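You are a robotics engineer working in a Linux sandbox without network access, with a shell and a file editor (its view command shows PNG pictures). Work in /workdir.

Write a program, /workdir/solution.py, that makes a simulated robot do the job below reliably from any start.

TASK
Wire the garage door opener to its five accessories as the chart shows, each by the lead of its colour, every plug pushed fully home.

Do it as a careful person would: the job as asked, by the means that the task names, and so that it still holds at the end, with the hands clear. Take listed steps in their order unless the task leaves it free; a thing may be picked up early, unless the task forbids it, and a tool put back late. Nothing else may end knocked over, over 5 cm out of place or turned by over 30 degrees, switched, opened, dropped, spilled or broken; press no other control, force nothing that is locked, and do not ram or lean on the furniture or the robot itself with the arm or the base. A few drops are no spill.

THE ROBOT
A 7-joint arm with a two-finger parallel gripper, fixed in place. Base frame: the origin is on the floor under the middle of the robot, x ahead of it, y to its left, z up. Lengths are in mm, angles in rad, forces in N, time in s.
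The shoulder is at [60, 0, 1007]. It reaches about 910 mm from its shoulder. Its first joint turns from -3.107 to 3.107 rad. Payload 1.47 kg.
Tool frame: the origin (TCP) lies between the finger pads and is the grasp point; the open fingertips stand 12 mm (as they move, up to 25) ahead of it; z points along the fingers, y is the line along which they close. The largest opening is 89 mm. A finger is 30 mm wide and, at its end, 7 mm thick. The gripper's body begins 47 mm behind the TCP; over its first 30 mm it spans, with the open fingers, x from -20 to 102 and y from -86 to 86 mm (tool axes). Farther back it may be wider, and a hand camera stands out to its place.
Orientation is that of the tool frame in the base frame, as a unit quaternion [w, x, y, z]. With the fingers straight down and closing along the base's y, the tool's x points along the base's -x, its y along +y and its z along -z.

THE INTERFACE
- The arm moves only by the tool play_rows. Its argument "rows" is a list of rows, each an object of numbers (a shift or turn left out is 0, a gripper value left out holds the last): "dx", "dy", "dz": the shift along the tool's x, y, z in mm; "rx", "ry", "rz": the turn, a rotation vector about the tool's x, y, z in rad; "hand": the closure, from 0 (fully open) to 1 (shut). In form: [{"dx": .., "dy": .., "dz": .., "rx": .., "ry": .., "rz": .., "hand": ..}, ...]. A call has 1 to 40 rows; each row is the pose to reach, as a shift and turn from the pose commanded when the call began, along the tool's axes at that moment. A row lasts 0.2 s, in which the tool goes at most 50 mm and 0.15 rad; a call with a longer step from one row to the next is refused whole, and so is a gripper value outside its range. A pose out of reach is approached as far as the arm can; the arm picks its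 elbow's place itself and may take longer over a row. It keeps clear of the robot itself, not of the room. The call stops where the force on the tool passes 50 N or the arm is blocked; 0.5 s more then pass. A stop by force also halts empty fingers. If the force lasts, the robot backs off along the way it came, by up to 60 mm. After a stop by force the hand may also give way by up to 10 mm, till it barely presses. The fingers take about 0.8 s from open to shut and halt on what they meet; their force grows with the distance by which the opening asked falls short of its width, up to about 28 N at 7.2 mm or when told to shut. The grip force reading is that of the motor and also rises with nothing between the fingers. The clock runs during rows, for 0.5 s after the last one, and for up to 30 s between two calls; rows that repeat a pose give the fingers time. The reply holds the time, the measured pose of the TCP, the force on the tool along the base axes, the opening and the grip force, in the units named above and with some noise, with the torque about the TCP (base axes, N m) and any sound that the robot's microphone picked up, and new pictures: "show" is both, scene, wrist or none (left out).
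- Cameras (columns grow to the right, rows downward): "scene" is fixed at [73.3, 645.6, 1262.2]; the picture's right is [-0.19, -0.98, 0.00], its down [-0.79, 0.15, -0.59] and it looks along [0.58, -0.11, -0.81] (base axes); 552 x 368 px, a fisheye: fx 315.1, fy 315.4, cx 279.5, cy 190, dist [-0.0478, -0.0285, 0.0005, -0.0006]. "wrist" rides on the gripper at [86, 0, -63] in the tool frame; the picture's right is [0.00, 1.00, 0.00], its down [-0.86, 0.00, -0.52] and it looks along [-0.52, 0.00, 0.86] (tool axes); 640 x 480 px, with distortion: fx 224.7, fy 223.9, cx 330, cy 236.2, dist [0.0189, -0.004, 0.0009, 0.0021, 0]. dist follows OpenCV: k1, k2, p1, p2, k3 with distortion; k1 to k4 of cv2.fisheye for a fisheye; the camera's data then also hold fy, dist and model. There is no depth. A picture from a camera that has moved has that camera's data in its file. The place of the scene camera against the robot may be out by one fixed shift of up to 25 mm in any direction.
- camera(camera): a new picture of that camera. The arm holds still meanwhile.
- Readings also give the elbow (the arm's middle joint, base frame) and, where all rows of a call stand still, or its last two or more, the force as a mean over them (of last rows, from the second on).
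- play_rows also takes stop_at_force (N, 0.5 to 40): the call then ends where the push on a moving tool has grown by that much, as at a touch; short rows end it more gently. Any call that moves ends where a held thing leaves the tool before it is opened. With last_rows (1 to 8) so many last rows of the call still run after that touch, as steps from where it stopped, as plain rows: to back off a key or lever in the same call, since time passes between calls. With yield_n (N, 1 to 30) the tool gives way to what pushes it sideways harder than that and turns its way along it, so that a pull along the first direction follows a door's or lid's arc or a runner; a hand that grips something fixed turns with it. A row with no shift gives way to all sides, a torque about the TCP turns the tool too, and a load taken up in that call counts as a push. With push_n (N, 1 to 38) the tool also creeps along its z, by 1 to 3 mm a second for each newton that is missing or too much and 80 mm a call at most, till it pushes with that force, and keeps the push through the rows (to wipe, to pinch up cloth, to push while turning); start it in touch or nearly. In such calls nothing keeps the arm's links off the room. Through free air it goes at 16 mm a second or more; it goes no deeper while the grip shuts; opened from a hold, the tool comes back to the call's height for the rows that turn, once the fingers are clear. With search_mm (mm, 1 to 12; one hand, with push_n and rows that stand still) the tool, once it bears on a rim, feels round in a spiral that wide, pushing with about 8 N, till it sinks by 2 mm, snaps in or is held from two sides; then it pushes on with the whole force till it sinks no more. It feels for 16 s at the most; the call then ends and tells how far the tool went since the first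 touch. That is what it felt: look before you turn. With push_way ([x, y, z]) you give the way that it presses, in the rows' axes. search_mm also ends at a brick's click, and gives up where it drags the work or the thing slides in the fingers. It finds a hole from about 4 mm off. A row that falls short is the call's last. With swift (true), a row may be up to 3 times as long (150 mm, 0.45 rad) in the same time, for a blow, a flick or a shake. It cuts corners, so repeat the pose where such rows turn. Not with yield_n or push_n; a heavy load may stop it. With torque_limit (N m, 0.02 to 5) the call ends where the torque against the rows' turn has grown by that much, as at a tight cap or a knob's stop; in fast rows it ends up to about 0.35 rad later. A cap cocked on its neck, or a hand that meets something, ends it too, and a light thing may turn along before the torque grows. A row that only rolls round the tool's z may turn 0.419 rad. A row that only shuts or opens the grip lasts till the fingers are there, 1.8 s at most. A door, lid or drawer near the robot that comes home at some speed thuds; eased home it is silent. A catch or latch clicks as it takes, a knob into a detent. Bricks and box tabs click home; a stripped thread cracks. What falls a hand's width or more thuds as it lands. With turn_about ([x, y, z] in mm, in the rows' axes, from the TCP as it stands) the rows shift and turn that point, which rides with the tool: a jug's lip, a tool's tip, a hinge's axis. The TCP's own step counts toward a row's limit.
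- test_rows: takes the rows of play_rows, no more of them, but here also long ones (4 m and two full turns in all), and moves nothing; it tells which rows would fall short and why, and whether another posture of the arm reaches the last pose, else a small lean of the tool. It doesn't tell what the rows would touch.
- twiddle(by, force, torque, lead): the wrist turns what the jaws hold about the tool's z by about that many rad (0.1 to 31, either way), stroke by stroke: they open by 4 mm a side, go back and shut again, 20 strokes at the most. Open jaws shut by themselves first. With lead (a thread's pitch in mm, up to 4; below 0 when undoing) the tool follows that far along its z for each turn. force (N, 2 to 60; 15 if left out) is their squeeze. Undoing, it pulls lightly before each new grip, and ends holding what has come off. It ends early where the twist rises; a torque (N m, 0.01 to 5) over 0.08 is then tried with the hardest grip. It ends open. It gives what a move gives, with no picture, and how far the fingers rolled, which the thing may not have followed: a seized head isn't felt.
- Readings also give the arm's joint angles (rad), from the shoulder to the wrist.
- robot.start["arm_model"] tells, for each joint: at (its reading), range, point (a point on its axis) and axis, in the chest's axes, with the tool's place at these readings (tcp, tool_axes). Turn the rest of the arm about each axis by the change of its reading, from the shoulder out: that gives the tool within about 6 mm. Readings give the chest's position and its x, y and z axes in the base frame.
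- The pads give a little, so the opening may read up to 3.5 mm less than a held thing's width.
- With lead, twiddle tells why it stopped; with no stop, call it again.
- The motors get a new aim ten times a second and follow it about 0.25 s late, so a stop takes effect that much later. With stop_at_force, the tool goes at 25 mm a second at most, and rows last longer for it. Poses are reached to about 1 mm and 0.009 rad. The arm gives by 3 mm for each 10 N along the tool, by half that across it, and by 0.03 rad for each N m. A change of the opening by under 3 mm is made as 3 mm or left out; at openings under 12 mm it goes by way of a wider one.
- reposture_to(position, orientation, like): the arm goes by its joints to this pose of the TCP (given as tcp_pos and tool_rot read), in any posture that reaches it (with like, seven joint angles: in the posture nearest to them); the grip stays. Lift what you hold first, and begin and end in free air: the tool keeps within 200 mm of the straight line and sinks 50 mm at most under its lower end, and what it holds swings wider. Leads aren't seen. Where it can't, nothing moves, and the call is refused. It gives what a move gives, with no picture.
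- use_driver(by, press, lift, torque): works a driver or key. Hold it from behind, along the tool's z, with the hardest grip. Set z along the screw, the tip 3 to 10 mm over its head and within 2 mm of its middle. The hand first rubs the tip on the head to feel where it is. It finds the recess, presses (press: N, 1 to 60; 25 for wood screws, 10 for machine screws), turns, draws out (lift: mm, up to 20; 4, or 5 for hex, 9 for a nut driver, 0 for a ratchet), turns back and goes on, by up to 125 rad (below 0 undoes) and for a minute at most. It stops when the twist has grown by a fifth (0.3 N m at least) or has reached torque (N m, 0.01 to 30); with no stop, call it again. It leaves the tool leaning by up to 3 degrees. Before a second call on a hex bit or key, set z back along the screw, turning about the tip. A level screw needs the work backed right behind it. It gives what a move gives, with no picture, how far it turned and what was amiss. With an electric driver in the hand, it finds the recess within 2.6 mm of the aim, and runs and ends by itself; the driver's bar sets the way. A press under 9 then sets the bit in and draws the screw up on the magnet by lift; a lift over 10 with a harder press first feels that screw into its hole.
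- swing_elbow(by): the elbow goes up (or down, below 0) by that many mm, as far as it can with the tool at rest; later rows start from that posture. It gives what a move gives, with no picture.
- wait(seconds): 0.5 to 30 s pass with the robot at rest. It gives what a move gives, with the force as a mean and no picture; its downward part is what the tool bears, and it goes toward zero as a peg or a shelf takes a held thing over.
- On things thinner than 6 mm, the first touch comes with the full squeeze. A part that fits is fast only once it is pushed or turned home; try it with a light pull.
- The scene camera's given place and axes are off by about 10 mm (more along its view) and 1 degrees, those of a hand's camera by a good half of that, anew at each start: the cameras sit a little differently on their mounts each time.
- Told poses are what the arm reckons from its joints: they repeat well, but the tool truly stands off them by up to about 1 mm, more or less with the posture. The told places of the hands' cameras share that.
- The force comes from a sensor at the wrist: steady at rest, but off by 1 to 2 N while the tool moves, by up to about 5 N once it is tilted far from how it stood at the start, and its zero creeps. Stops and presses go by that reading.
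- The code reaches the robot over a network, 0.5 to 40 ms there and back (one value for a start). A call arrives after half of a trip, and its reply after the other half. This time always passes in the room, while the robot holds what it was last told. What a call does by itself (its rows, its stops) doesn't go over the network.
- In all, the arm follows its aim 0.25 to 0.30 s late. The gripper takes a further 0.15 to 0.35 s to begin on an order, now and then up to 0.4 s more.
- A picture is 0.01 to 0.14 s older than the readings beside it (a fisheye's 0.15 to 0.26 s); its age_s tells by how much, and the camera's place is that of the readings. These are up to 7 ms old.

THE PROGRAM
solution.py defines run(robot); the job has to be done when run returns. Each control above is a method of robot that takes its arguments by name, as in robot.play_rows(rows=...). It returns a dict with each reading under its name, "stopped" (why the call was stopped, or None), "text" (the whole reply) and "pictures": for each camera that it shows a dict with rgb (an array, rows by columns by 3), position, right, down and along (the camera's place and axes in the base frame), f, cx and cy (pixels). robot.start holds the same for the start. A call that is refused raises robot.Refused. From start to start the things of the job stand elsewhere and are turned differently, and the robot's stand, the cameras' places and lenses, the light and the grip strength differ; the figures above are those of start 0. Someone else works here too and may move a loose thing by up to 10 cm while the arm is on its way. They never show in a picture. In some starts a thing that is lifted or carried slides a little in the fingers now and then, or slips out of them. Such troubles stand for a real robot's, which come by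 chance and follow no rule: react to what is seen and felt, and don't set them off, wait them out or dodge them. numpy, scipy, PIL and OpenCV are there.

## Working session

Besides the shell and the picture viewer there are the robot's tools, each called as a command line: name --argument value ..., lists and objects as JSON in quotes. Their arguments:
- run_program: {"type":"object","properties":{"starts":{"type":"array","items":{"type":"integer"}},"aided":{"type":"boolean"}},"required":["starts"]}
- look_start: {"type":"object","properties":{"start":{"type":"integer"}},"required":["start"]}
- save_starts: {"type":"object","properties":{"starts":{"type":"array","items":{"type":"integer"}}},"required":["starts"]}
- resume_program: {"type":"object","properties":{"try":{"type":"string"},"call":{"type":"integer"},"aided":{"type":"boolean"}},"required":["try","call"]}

Start 0 reads:
t: 0.0
tcp_pos: [214.9, 296.7, 1110.8]
tool_rot: [0.0, 0.0, 1.0, 0.001]
contact_force: [0.0, 0.0, 0.0]
ft_torque: [0.0, 0.0, 0.0]
gripper_width: 88.8
gripper_force: 0.1
joint angles: [1.077, -0.471, 0.009, 2.077, 0.005, 1.536, -2.056]
elbow: [19.0, -76.1, 1291.9]
chest position: [0.0, -0.0, 1007.2]
chest axes: [[1.0, -0.0002, 0.0], [0.0002, 1.0, 0.0], [0.0, 0.0, 1.0]]
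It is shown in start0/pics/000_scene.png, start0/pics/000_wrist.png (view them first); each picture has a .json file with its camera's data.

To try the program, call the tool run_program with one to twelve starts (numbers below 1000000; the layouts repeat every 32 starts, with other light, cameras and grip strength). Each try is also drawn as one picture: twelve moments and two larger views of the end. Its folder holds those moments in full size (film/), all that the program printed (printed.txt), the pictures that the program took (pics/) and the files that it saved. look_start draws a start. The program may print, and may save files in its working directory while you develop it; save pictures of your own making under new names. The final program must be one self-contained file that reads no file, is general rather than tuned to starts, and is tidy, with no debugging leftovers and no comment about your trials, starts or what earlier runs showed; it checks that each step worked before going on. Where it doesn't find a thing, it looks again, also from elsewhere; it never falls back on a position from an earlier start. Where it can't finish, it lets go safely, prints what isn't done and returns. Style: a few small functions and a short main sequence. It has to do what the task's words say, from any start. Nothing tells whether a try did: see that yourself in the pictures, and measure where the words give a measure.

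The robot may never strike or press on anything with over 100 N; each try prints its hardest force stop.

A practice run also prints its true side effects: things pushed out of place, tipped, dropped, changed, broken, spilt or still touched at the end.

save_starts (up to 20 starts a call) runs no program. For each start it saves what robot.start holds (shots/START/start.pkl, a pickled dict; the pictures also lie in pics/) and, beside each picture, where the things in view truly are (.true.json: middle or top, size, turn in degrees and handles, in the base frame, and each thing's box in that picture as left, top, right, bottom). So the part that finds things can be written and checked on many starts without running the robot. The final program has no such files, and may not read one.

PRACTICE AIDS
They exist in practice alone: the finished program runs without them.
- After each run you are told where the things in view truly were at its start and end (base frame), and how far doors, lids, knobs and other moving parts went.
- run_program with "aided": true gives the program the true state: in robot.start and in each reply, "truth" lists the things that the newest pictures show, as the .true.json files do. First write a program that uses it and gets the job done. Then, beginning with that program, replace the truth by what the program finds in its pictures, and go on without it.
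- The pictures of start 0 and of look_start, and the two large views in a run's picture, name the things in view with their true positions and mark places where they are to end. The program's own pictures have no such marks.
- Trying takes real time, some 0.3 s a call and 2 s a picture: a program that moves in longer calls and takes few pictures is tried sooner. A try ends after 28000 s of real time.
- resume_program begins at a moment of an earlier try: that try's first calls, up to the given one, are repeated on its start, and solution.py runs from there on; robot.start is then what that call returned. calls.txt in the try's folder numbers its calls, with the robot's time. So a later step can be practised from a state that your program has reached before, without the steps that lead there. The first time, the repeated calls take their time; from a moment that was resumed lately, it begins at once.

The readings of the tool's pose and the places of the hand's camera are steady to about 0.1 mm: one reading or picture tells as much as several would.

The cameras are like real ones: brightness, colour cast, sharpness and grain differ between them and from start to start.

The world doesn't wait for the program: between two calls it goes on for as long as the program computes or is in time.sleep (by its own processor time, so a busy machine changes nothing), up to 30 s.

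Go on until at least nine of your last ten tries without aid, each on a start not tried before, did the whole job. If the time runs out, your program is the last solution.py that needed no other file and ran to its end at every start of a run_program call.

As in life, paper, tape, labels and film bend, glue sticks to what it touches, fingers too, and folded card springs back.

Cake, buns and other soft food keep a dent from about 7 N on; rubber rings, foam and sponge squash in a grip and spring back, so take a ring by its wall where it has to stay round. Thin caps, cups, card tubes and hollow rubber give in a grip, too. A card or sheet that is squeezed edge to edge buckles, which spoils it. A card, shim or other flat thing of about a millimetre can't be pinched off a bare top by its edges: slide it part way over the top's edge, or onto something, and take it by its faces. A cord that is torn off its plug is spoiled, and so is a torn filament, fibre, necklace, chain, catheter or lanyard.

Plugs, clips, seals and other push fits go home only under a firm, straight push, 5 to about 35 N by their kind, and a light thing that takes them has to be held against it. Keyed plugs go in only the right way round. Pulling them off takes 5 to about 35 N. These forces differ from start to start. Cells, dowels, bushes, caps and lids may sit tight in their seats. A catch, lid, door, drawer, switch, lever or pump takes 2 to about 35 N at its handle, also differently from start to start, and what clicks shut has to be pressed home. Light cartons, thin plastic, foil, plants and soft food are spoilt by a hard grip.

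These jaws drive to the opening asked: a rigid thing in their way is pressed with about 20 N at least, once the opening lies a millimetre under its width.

```bash
cd /workdir && ls -laR . | head -50 && cat start0/pics/*.json && nproc && free -g && python3 -c "import cv2, scipy, numpy; print(cv2.__version__, scipy.__version__, numpy.__version__)"; pip list 2>/dev/null
```

```text
.:
total 16
drwxr-xr-x  4 agent agent 4096 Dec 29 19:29 .
drwxr-xr-x 22 root  root  4096 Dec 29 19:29 ..
drwxr-xr-x  2 agent agent 4096 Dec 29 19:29 pics
drwxr-xr-x  3 agent agent 4096 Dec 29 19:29 start0

./pics:
total 8
drwxr-xr-x 2 agent agent 4096 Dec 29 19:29 .
drwxr-xr-x 4 agent agent 4096 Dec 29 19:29 ..

./start0:
total 12
drwxr-xr-x 3 agent agent 4096 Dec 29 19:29 .
drwxr-xr-x 4 agent agent 4096 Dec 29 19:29 ..
drwxr-xr-x 2 agent agent 4096 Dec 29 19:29 pics

./start0/pics:
total 764
drwxr-xr-x 2 agent agent   4096 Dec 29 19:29 .
drwxr-xr-x 3 agent agent   4096 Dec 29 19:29 ..
-rw-r--r-- 1 agent agent    274 Jan  1  1970 000_scene.json
-rw-r--r-- 1 agent agent 306433 Jan  1  1970 000_scene.png
-rw-r--r-- 1 agent agent    269 Jan  1  1970 000_wrist.json
-rw-r--r-- 1 agent agent 456918 Jan  1  1970 000_wrist.png
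{"position": [73.3, 645.6, 1262.2], "right": [-0.1882, -0.9821, 0.0], "down": [-0.7924, 0.1518, -0.5908], "along": [0.5802, -0.1112, -0.8068], "f": 315.1, "cx": 279.5, "cy": 190.0, "fy": 315.4, "dist": [-0.0478, -0.0285, 0.0005, -0.0006], "model": "fisheye", "age_s": 0.226}{"position": [129.1, 297.7, 1173.6], "right": [0.0002, 1.0, 0.001], "down": [0.8568, -0.0006, 0.5156], "along": [0.5156, 0.0007, -0.8568], "f": 224.7, "cx": 330.0, "cy": 236.2, "fy": 223.9, "dist": [0.0189, -0.004, 0.0009, 0.0021, 0], "model": "radial", "age_s": 0.021}2
               total        used        free      shared  buff/cache   available
Mem:               3           0           3           0           0           3
Swap:              0           0           0
4.12.0 1.16.1 2.3.5
```

View /workdir/start0/pics/000_scene.png

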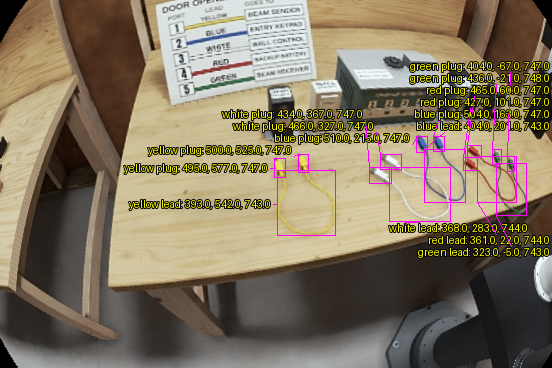

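View /workdir/start0/pics/000_wrist.png

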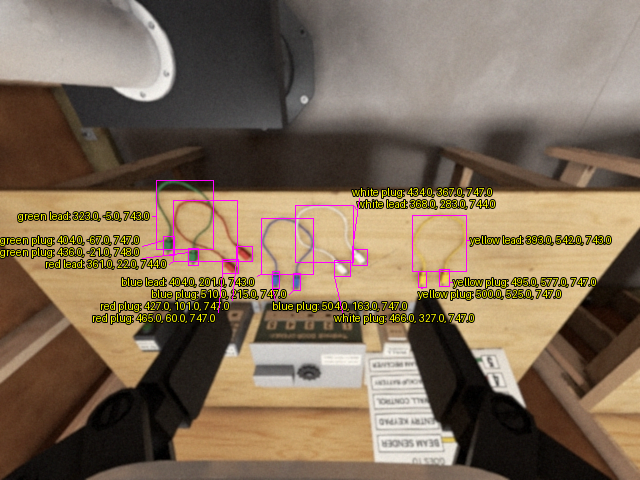

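save_starts --starts '[0,1,2,3,4,5,6,7,8,9,10,11,12,13,14,15,16,17,18,19]'

```text
shots/0: start.pkl, pics/000_scene.true.json, pics/000_wrist.true.json
shots/1: start.pkl, pics/000_scene.true.json, pics/000_wrist.true.json
shots/2: start.pkl, pics/000_scene.true.json, pics/000_wrist.true.json
shots/3: start.pkl, pics/000_scene.true.json, pics/000_wrist.true.json
shots/4: start.pkl, pics/000_scene.true.json, pics/000_wrist.true.json
shots/5: start.pkl, pics/000_scene.true.json, pics/000_wrist.true.json
shots/6: start.pkl, pics/000_scene.true.json, pics/000_wrist.true.json
shots/7: start.pkl, pics/000_scene.true.json, pics/000_wrist.true.json
shots/8: start.pkl, pics/000_scene.true.json, pics/000_wrist.true.json
shots/9: start.pkl, pics/000_scene.true.json, pics/000_wrist.true.json
shots/10: start.pkl, pics/000_scene.true.json, pics/000_wrist.true.json
shots/11: start.pkl, pics/000_scene.true.json, pics/000_wrist.true.json
shots/12: start.pkl, pics/000_scene.true.json, pics/000_wrist.true.json
shots/13: start.pkl, pics/000_scene.true.json, pics/000_wrist.true.json
shots/14: start.pkl, pics/000_scene.true.json, pics/000_wrist.true.json
shots/15: start.pkl, pics/000_scene.true.json, pics/000_wrist.true.json
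shots/16: start.pkl, pics/000_scene.true.json, pics/000_wrist.true.json
shots/17: start.pkl, pics/000_scene.true.json, pics/000_wrist.true.json
shots/18: start.pkl, pics/000_scene.true.json, pics/000_wrist.true.json
shots/19: start.pkl, pics/000_scene.true.json, pics/000_wrist.true.json
```

look_start --start 1

```text
t: 0.0
tcp_pos: [72.1, 527.8, 1086.9]
tool_rot: [0.0, -0.001, 1.0, -0.001]
contact_force: [0.0, 0.0, 0.0]
ft_torque: [0.0, 0.0, 0.0]
gripper_width: 88.8
gripper_force: 0.0
joint angles: [1.545, 0.182, 0.003, 1.475, -0.002, 1.487, -1.595]
elbow: [63.0, 103.9, 1286.0]
chest position: [0.1, -0.2, 1006.9]
chest axes: [[1.0, 0.0004, 0.0], [-0.0004, 1.0, 0.0], [0.0, 0.0, 1.0]]
pictures: runs/002_start1/pics/000_scene.png, runs/002_start1/pics/000_wrist.png
```

```bash
cd /workdir && ls -R shots/0 runs | head -40; cat shots/0/pics/000_scene.true.json; echo; cat shots/0/pics/000_wrist.true.json; echo; python3 -c "
import pickle
d=pickle.load(open('shots/0/start.pkl','rb'))
for k,v in d.items():
    if k=='pictures':
        for c,p in v.items():
            print(c,{a:(b if a!='rgb' else b.shape) for a,b in p.items()})
    else: print(k,v)
"
```

```text
runs:
002_start1

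runs/002_start1:
pics

runs/002_start1/pics:
000_scene.json
000_scene.png
000_wrist.json
000_wrist.png

shots/0:
pics
start.pkl

shots/0/pics:
000_scene.json
000_scene.png
000_scene.true.json
000_wrist.json
000_wrist.png
000_wrist.true.json
{"time_s": 0.0, "things": [{"name": "yellow lead", "centre": [393.0, 542.0, 743.0], "corners": [[471.0, 575.0, 747.0], [355.0, 585.0, 742.0], [333.0, 517.0, 742.0], [476.0, 523.0, 747.0]], "top_z": 747.0, "box": [277, 170, 335, 235]}, {"name": "yellow plug", "centre": [500.0, 525.0, 747.0], "size": [15.0, 15.0, 52.0], "yaw": -85.0, "tilt": 90, "foot_top_z": [740.0, 755.0], "box": [298, 154, 308, 172]}, {"name": "yellow plug", "centre": [495.0, 577.0, 747.0], "size": [15.0, 15.0, 52.0], "yaw": -85.0, "tilt": 90, "foot_top_z": [740.0, 755.0], "box": [274, 158, 285, 177]}, {"name": "blue lead", "centre": [404.0, 201.0, 743.0], "corners": [[487.0, 217.0, 747.0], [388.0, 258.0, 745.0], [339.0, 188.0, 742.0], [481.0, 166.0, 747.0]], "top_z": 747.0, "box": [424, 149, 465, 202]}, {"name": "blue plug", "centre": [510.0, 215.0, 747.0], "size": [15.0, 15.0, 51.0], "yaw": -96.0, "tilt": 90, "foot_top_z": [740.0, 755.0], "box": [416, 136, 427, 152]}, {"name": "blue plug", "centre": [504.0, 163.0, 747.0], "size": [15.0, 15.0, 51.0], "yaw": -97.0, "tilt": 90, "foot_top_z": [740.0, 755.0], "box": [433, 136, 444, 151]}, {"name": "white lead", "centre": [368.0, 283.0, 744.0], "corners": [[448.0, 312.0, 747.0], [416.0, 353.0, 747.0], [313.0, 304.0, 742.0], [327.0, 233.0, 746.0]], "top_z": 747.0, "box": [389, 167, 450, 221]}, {"name": "white plug", "centre": [466.0, 327.0, 747.0], "size": [15.0, 15.0, 51.0], "yaw": -51.0, "tilt": 90, "foot_top_z": [740.0, 755.0], "box": [380, 154, 401, 169]}, {"name": "white plug", "centre": [434.0, 367.0, 747.0], "size":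 [15.0, 15.0, 51.0], "yaw": -51.0, "tilt": 90, "foot_top_z": [740.0, 755.0], "box": [369, 167, 391, 183]}, {"name": "red lead", "centre": [361.0, 22.0, 744.0], "corners": [[447.0, 48.0, 747.0], [409.0, 88.0, 747.0], [298.0, 15.0, 745.0], [358.0, -37.0, 742.0]], "top_z": 747.0, "box": [477, 156, 516, 202]}, {"name": "red plug", "centre": [427.0, 101.0, 747.0], "size": [15.0, 15.0, 48.0], "yaw": -55.0, "tilt": 90, "foot_top_z": [740.0, 755.0], "box": [463, 157, 477, 170]}, {"name": "red plug", "centre": [465.0, 60.0, 747.0], "size": [15.0, 15.0, 48.0], "yaw": -56.0, "tilt": 90, "foot_top_z": [740.0, 755.0], "box": [467, 145, 481, 157]}, {"name": "green lead", "centre": [323.0, -5.0, 743.0], "corners": [[413.0, -13.0, 748.0], [303.0, 50.0, 742.0], [258.0, -12.0, 742.0], [382.0, -58.0, 747.0]], "top_z": 748.0, "box": [496, 163, 526, 215]}, {"name": "green plug", "centre": [436.0, -21.0, 748.0], "size": [15.0, 15.0, 52.0], "yaw": -109.0, "tilt": 89, "foot_top_z": [740.0, 756.0], "box": [492, 149, 501, 164]}, {"name": "green plug", "centre": [404.0, -67.0, 747.0], "size": [15.0, 15.0, 52.0], "yaw": -112.0, "tilt": 90, "foot_top_z": [740.0, 755.0], "box": [507, 156, 514, 171]}]}
{"time_s": 0.0, "things": [{"name": "yellow lead", "centre": [393.0, 542.0, 743.0], "corners": [[471.0, 575.0, 747.0], [355.0, 585.0, 742.0], [333.0, 517.0, 742.0], [476.0, 523.0, 747.0]], "top_z": 747.0, "box": [412, 215, 466, 271]}, {"name": "yellow plug", "centre": [500.0, 525.0, 747.0], "size": [15.0, 15.0, 52.0], "yaw": -85.0, "tilt": 90, "foot_top_z": [740.0, 755.0], "box": [418, 271, 426, 287]}, {"name": "yellow plug", "centre": [495.0, 577.0, 747.0], "size": [15.0, 15.0, 52.0], "yaw": -85.0, "tilt": 90, "foot_top_z": [740.0, 755.0], "box": [439, 269, 449, 286]}, {"name": "blue lead", "centre": [404.0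, 201.0, 743.0], "corners": [[487.0, 217.0, 747.0], [388.0, 258.0, 745.0], [339.0, 188.0, 742.0], [481.0, 166.0, 747.0]], "top_z": 747.0, "box": [261, 218, 313, 274]}, {"name": "blue plug", "centre": [510.0, 215.0, 747.0], "size": [15.0, 15.0, 51.0], "yaw": -96.0, "tilt": 90, "foot_top_z": [740.0, 755.0], "box": [293, 273, 300, 290]}, {"name": "blue plug", "centre": [504.0, 163.0, 747.0], "size": [15.0, 15.0, 51.0], "yaw": -97.0, "tilt": 90, "foot_top_z": [740.0, 755.0], "box": [272, 271, 279, 288]}, {"name": "white lead", "centre": [368.0, 283.0, 744.0], "corners": [[448.0, 312.0, 747.0], [416.0, 353.0, 747.0], [313.0, 304.0, 742.0], [327.0, 233.0, 746.0]], "top_z": 747.0, "box": [295, 205, 353, 262]}, {"name": "white plug", "centre": [466.0, 327.0, 747.0], "size": [15.0, 15.0, 51.0], "yaw": -51.0, "tilt": 90, "foot_top_z": [740.0, 755.0], "box": [334, 260, 350, 276]}, {"name": "white plug", "centre": [434.0, 367.0, 747.0], "size": [15.0, 15.0, 51.0], "yaw": -51.0, "tilt": 90, "foot_top_z": [740.0, 755.0], "box": [352, 249, 367, 265]}, {"name": "red lead", "centre": [361.0, 22.0, 744.0], "corners": [[447.0, 48.0, 747.0], [409.0, 88.0, 747.0], [298.0, 15.0, 745.0], [358.0, -37.0, 742.0]], "top_z": 747.0, "box": [173, 200, 237, 261]}, {"name": "red plug", "centre": [427.0, 101.0, 747.0], "size": [15.0, 15.0, 48.0], "yaw": -55.0, "tilt": 90, "foot_top_z": [740.0, 755.0], "box": [236, 246, 252, 261]}, {"name": "red plug", "centre": [465.0, 60.0, 747.0], "size": [15.0, 15.0, 48.0], "yaw": -56.0, "tilt": 90, "foot_top_z": [740.0, 755.0], "box": [222, 259, 238, 273]}, {"name": "green lead", "centre": [323.0, -5.0, 743.0], "corners": [[413.0, -13.0, 748.0], [303.0, 50.0, 742.0], [258.0, -12.0, 742.0], [382.0, -58.0, 747.0]], "top_z": 748.0, "box": [156, 180, 213, 249]}, {"name":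 "green plug", "centre": [436.0, -21.0, 748.0], "size": [15.0, 15.0, 52.0], "yaw": -109.0, "tilt": 89, "foot_top_z": [740.0, 756.0], "box": [188, 248, 198, 265]}, {"name": "green plug", "centre": [404.0, -67.0, 747.0], "size": [15.0, 15.0, 52.0], "yaw": -112.0, "tilt": 90, "foot_top_z": [740.0, 755.0], "box": [163, 236, 174, 255]}]}
stopped None
text t: 0.0
tcp_pos: [214.9, 296.7, 1110.8]
tool_rot: [0.0, 0.0, 1.0, 0.001]
contact_force: [0.0, 0.0, 0.0]
ft_torque: [0.0, 0.0, 0.0]
gripper_width: 88.8
gripper_force: 0.1
joint angles: [1.077, -0.471, 0.009, 2.077, 0.005, 1.536, -2.056]
elbow: [19.0, -76.1, 1291.9]
chest position: [0.0, -0.0, 1007.2]
chest axes: [[1.0, -0.0002, 0.0], [0.0002, 1.0, 0.0], [0.0, 0.0, 1.0]]
t 0.0
tcp_pos [214.9, 296.7, 1110.8]
tool_rot [0.0, 0.0, 1.0, 0.001]
contact_force [0.0, 0.0, 0.0]
ft_torque [0.0, 0.0, 0.0]
gripper_width 88.8
gripper_force 0.1
joint angles [1.077, -0.471, 0.009, 2.077, 0.005, 1.536, -2.056]
elbow [19.0, -76.1, 1291.9]
chest position [0.0, -0.0, 1007.2]
chest axes [[1.0, -0.0002, 0.0], [0.0002, 1.0, 0.0], [0.0, 0.0, 1.0]]
scene {'position': array([  73.3,  645.6, 1262.2]), 'right': array([-0.1882, -0.9821,  0.    ]), 'down': array([-0.7924,  0.1518, -0.5908]), 'along': array([ 0.5802, -0.1112, -0.8068]), 'f': 315.1, 'cx': 279.5, 'cy': 190.0, 'fy': 315.4, 'dist': array([-0.0478, -0.0285,  0.0005, -0.0006]), 'model': 'fisheye', 'age_s': 0.226, 'rgb': (368, 552, 3)}
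wrist {'position': array([ 129.1,  297.7, 1173.6]), 'right': array([2.e-04, 1.e+00, 1.e-03]), 'down': array([ 8.568e-01, -6.000e-04,  5.156e-01]), 'along': array([ 5.156e-01,  7.000e-04, -8.568e-01]), 'f': 224.7, 'cx': 330.0, 'cy': 236.2, 'fy': 223.9, 'dist': array([ 0.0189, -0.004 ,  0.0009,  0.0021,  0.    ]), 'model': 'radial', 'age_s': 0.021, 'rgb': (480, 640, 3)}
arm_model {'at': [1.07687, -0.47176, 0.0089, 2.07677, 0.00454, 1.53572, -2.0567], 'range': [[-3.05433, 3.05433], [-2.02458, 2.05949], [-3.05433, 3.05433], [-0.05236, 3.15905], [-3.05433, 3.05433], [-1.65806, 3.10669], [-3.05433, 3.05433]], 'point': [[60.0, 0.0, 0.0], [60.0, 0.0, 0.0], [-3.1, -117.2, 261.0], [18.6, -75.8, 284.9], [179.5, 229.3, 350.6], [179.5, 229.3, 350.6], [215.0, 296.6, 253.6]], 'axis': [[0.0, 0.0, 1.0], [-0.8805, 0.474, 0.0], [-0.2154, -0.4001, 0.8908], [-0.8843, 0.467, -0.0041], [0.4668, 0.8837, -0.0343], [-0.8842, 0.4671, 0.0005], [-0.0001, 0.001, -1.0]], 'slides': [False, False, False, False, False, False, False], 'tcp': [215.0, 296.8, 103.8], 'tool_axes': [[-1.0, 0.0002, 0.0001], [0.0002, 1.0, 0.001], [-0.0001, 0.001, -1.0]]}
```

save_starts --starts '[20,21,22,23,24,25,26,27,28,29,30,31]'

```text
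shots/20: start.pkl, pics/000_scene.true.json, pics/000_wrist.true.json
shots/21: start.pkl, pics/000_scene.true.json, pics/000_wrist.true.json
shots/22: start.pkl, pics/000_scene.true.json, pics/000_wrist.true.json
shots/23: start.pkl, pics/000_scene.true.json, pics/000_wrist.true.json
shots/24: start.pkl, pics/000_scene.true.json, pics/000_wrist.true.json
shots/25: start.pkl, pics/000_scene.true.json, pics/000_wrist.true.json
shots/26: start.pkl, pics/000_scene.true.json, pics/000_wrist.true.json
shots/27: start.pkl, pics/000_scene.true.json, pics/000_wrist.true.json
shots/28: start.pkl, pics/000_scene.true.json, pics/000_wrist.true.json
shots/29: start.pkl, pics/000_scene.true.json, pics/000_wrist.true.json
shots/30: start.pkl, pics/000_scene.true.json, pics/000_wrist.true.json
shots/31: start.pkl, pics/000_scene.true.json, pics/000_wrist.true.json
```

```bash
cd /workdir && mkdir -p view dev && cat > dev/mosaic.py <<'E'
import pickle, cv2, numpy as np, sys
for cam in ('scene','wrist'):
  for g in range(4):
    ims=[]
    for s in range(g*8,g*8+8):
        d=pickle.load(open(f'shots/{s}/start.pkl','rb'))
        im=d['pictures'][cam]['rgb'][:,:,::-1].copy()
        cv2.putText(im,str(s),(5,25),0,0.9,(0,0,255),2)
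        ims.append(im)
    ims.append(np.zeros_like(ims[0]))
    M=np.vstack([np.hstack(ims[i*3:i*3+3]) for i in range(3)])
    cv2.imwrite(f'view/m_{cam}{g}.png',M)
for s in range(32):
    d=pickle.load(open(f'shots/{s}/start.pkl','rb'))
    p=d['pictures']
    print(s,d['tcp_pos'],d['tool_rot'],d['chest position'],p['scene']['position'],p['scene']['along'],p['scene']['f'],p['scene']['rgb'].shape,p['scene']['model'],p['wrist']['f'],p['wrist']['rgb'].shape,p['wrist']['model'])
E
python3 dev/mosaic.py
```

```text
0 [214.9, 296.7, 1110.8] [0.0, 0.0, 1.0, 0.001] [0.0, -0.0, 1007.2] [  73.3  645.6 1262.2] [ 0.5802 -0.1112 -0.8068] 315.1 (368, 552, 3) fisheye 224.7 (480, 640, 3) radial
1 [72.1, 527.8, 1086.9] [0.0, -0.001, 1.0, -0.001] [0.1, -0.2, 1006.9] [ 372.6 -632.2 1271.4] [-0.6855  0.4437 -0.5772] 315.1 (368, 552, 3) fisheye 224.7 (480, 640, 3) radial
2 [166.3, 431.9, 1160.6] [0.0, 0.0, 1.0, 0.0] [-0.2, -0.1, 1007.0] [  55.9  628.4 1261.2] [ 0.1471 -0.5373 -0.8305] 315.1 (368, 552, 3) fisheye 224.7 (480, 640, 3) radial
3 [380.3, 93.3, 1153.1] [-0.001, 0.0, 1.0, 0.0] [0.0, -0.2, 1006.9] [ 429.7  485.9 1431.5] [ 0.74   -0.3532 -0.5724] 315.1 (368, 552, 3) fisheye 224.7 (480, 640, 3) radial
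4 [206.5, 460.5, 1153.1] [0.0, 0.0, 1.0, 0.0] [-0.1, 0.2, 1006.9] [  88.1  492.2 1284.7] [ 0.9498 -0.196  -0.2438] 315.1 (368, 552, 3) fisheye 224.7 (480, 640, 3) radial
5 [122.8, 393.1, 1173.7] [0.0, 0.0, 1.0, 0.0] [0.1, 0.0, 1007.0] [ 420.  -483.8 1423.7] [ 0.499   0.4043 -0.7665] 315.1 (368, 552, 3) fisheye 224.7 (480, 640, 3) radial
6 [323.0, 332.1, 1141.3] [0.001, 0.0, 1.0, 0.0] [-0.2, -0.0, 1007.2] [  59.2  492.5 1256.2] [ 0.2284 -0.1872 -0.9554] 315.1 (368, 552, 3) fisheye 224.7 (480, 640, 3) radial
7 [336.8, 342.8, 1136.2] [0.001, 0.0, 1.0, 0.001] [0.1, -0.1, 1007.0] [ 421.1 -469.9 1438.3] [ 0.5244  0.7505 -0.4023] 315.1 (368, 552, 3) fisheye 224.7 (480, 640, 3) radial
8 [155.6, 344.3, 1167.6] [0.0, 0.001, 1.0, -0.001] [-0.2, -0.3, 1007.0] [ 414.7 -631.6 1422.1] [ 0.3645  0.4596 -0.8099] 315.1 (368, 552, 3) fisheye 224.7 (480, 640, 3) radial
9 [474.8, 244.1, 1147.6] [0.001, 0.0, 1.0, 0.0] [0.0, 0.1, 1007.0] [  81.5  486.3 1433.7] [ 0.785  -0.3405 -0.5175] 315.1 (368, 552, 3) fisheye 224.7 (480, 640, 3) radial
10 [171.6, 438.3, 1093.6] [0.0, 0.0, 1.0, 0.0] [-0.1, 0.1, 1007.2] [  79.9  629.9 1276.8] [ 0.7455 -0.4998 -0.4409] 315.1 (368, 552, 3) fisheye 224.7 (480, 640, 3) radial
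11 [302.1, 311.7, 1178.0] [0.0, 0.0, 1.0, 0.0] [-0.1, 0.1, 1007.0] [  86.5  645.6 1438.6] [ 0.9106 -0.112  -0.3978] 315.1 (368, 552, 3) fisheye 224.7 (480, 640, 3) radial
12 [285.9, 279.6, 1176.2] [-0.001, -0.001, 1.0, -0.001] [0.1, 0.0, 1007.2] [  74.8  621.5 1441. ] [ 0.6174 -0.7106 -0.3374] 315.1 (368, 552, 3) fisheye 224.7 (480, 640, 3) radial
13 [372.5, 120.0, 1148.1] [0.0, 0.001, 1.0, 0.0] [-0.1, -0.0, 1007.0] [ 409.1 -461.  1293.2] [ 0.2274  0.9732 -0.033 ] 315.1 (368, 552, 3) fisheye 224.7 (480, 640, 3) radial
14 [317.4, 273.8, 1173.3] [0.0, 0.0, 1.0, 0.0] [-0.0, 0.0, 1006.9] [ 384.2 -480.  1423.6] [-0.3941  0.5012 -0.7704] 315.1 (368, 552, 3) fisheye 224.7 (480, 640, 3) radial
15 [233.6, 380.2, 1074.0] [0.0, 0.001, 1.0, 0.0] [-0.1, -0.0, 1007.0] [ 410.4 -466.7 1434.7] [ 0.2578  0.8306 -0.4935] 315.1 (368, 552, 3) fisheye 224.7 (480, 640, 3) radial
16 [392.7, 315.4, 1116.4] [0.0, 0.0, 1.0, 0.0] [-0.1, -0.0, 1006.8] [  72.2  619.1 1281.8] [ 0.5533 -0.7704 -0.3167] 315.1 (368, 552, 3) fisheye 224.7 (480, 640, 3) radial
17 [384.0, 213.2, 1178.8] [0.002, 0.0, 1.0, 0.0] [0.1, 0.1, 1006.9] [ 424.7  489.4 1264.7] [ 0.6162 -0.2652 -0.7416] 315.1 (368, 552, 3) fisheye 224.7 (480, 640, 3) radial
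18 [177.6, 367.6, 1103.6] [0.0, 0.0, 1.0, 0.0] [0.0, 0.0, 1007.2] [ 386.8 -616.  1277.9] [-0.3285  0.8497 -0.4124] 315.1 (368, 552, 3) fisheye 224.7 (480, 640, 3) radial
19 [289.4, 393.3, 1112.5] [0.0, 0.0, 1.0, 0.0] [-0.0, 0.1, 1007.0] [  66.5  615.7 1281.8] [ 0.4121 -0.8537 -0.3184] 315.1 (368, 552, 3) fisheye 224.7 (480, 640, 3) radial
20 [367.9, 168.4, 1154.5] [0.0, 0.0, 1.0, -0.001] [-0.0, -0.0, 1007.0] [ 221.   464.7 1435.6] [ 0.026  -0.8818 -0.471 ] 315.1 (368, 552, 3) fisheye 224.7 (480, 640, 3) radial
21 [-46.1, 399.0, 1136.1] [0.0, 0.0, 1.0, 0.0] [-0.1, -0.0, 1007.0] [  54.6  614.3 1436.9] [ 0.1151 -0.8912 -0.4387] 315.1 (368, 552, 3) fisheye 224.7 (480, 640, 3) radial
22 [462.4, 228.8, 1114.6] [0.001, 0.0, 1.0, 0.0] [0.0, -0.0, 1006.9] [  50.9  499.3 1254.4] [ 0.0236 -0.0178 -0.9996] 315.1 (368, 552, 3) fisheye 224.7 (480, 640, 3) radial
23 [369.5, 172.0, 1125.3] [0.0, -0.001, 1.0, 0.0] [-0.1, -0.2, 1007.0] [ 216.7  499.8 1414.5] [-0.0809 -0.0063 -0.9967] 315.1 (368, 552, 3) fisheye 224.7 (480, 640, 3) radial
24 [209.3, 369.7, 1155.9] [0.0, 0.0, 1.0, 0.0] [-0.1, 0.0, 1007.2] [ 379.7 -623.3 1272.5] [-0.5069  0.6648 -0.5488] 315.1 (368, 552, 3) fisheye 224.7 (480, 640, 3) radial
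25 [235.7, 398.3, 1167.7] [0.0, -0.001, 1.0, 0.0] [0.0, -0.0, 1006.9] [  69.4  662.2 1421.5] [ 0.4824  0.3032 -0.8218] 315.1 (368, 552, 3) fisheye 224.7 (480, 640, 3) radial
26 [53.2, 521.4, 1116.3] [0.0, -0.001, 1.0, 0.0] [-0.1, 0.1, 1007.0] [ 404.2 -610.1 1292.9] [ 0.1047  0.9937 -0.0398] 315.1 (368, 552, 3) fisheye 224.7 (480, 640, 3) radial
27 [389.0, 71.4, 1145.0] [0.0, 0.001, 1.0, 0.0] [-0.0, 0.0, 1006.9] [ 413.7  484.2 1420.3] [ 0.344  -0.3939 -0.8524] 315.1 (368, 552, 3) fisheye 224.7 (480, 640, 3) radial
28 [462.0, -27.7, 1165.4] [-0.001, 0.0, 1.0, 0.0] [-0.2, 0.0, 1006.8] [ 205.  -618.9 1274.2] [-0.3747  0.7767 -0.5063] 315.1 (368, 552, 3) fisheye 224.7 (480, 640, 3) radial
29 [446.4, -121.2, 1084.3] [0.0, 0.0, 1.0, 0.0] [0.0, -0.1, 1007.1] [ 419.7  623.3 1432.1] [ 0.4907 -0.6683 -0.5591] 315.1 (368, 552, 3) fisheye 224.7 (480, 640, 3) radial
30 [183.2, 407.2, 1093.6] [0.0, 0.0, 1.0, 0.0] [0.2, 0.0, 1006.8] [  68.2  617.8 1278.9] [ 0.4521 -0.8032 -0.3879] 315.1 (368, 552, 3) fisheye 224.7 (480, 640, 3) radial
31 [-20.8, 405.0, 1124.3] [0.0, -0.001, 1.0, 0.0] [0.0, -0.2, 1007.2] [ 412.2 -632.5 1260.6] [ 0.3042  0.4374 -0.8462] 315.1 (368, 552, 3) fisheye 224.7 (480, 640, 3) radial
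```

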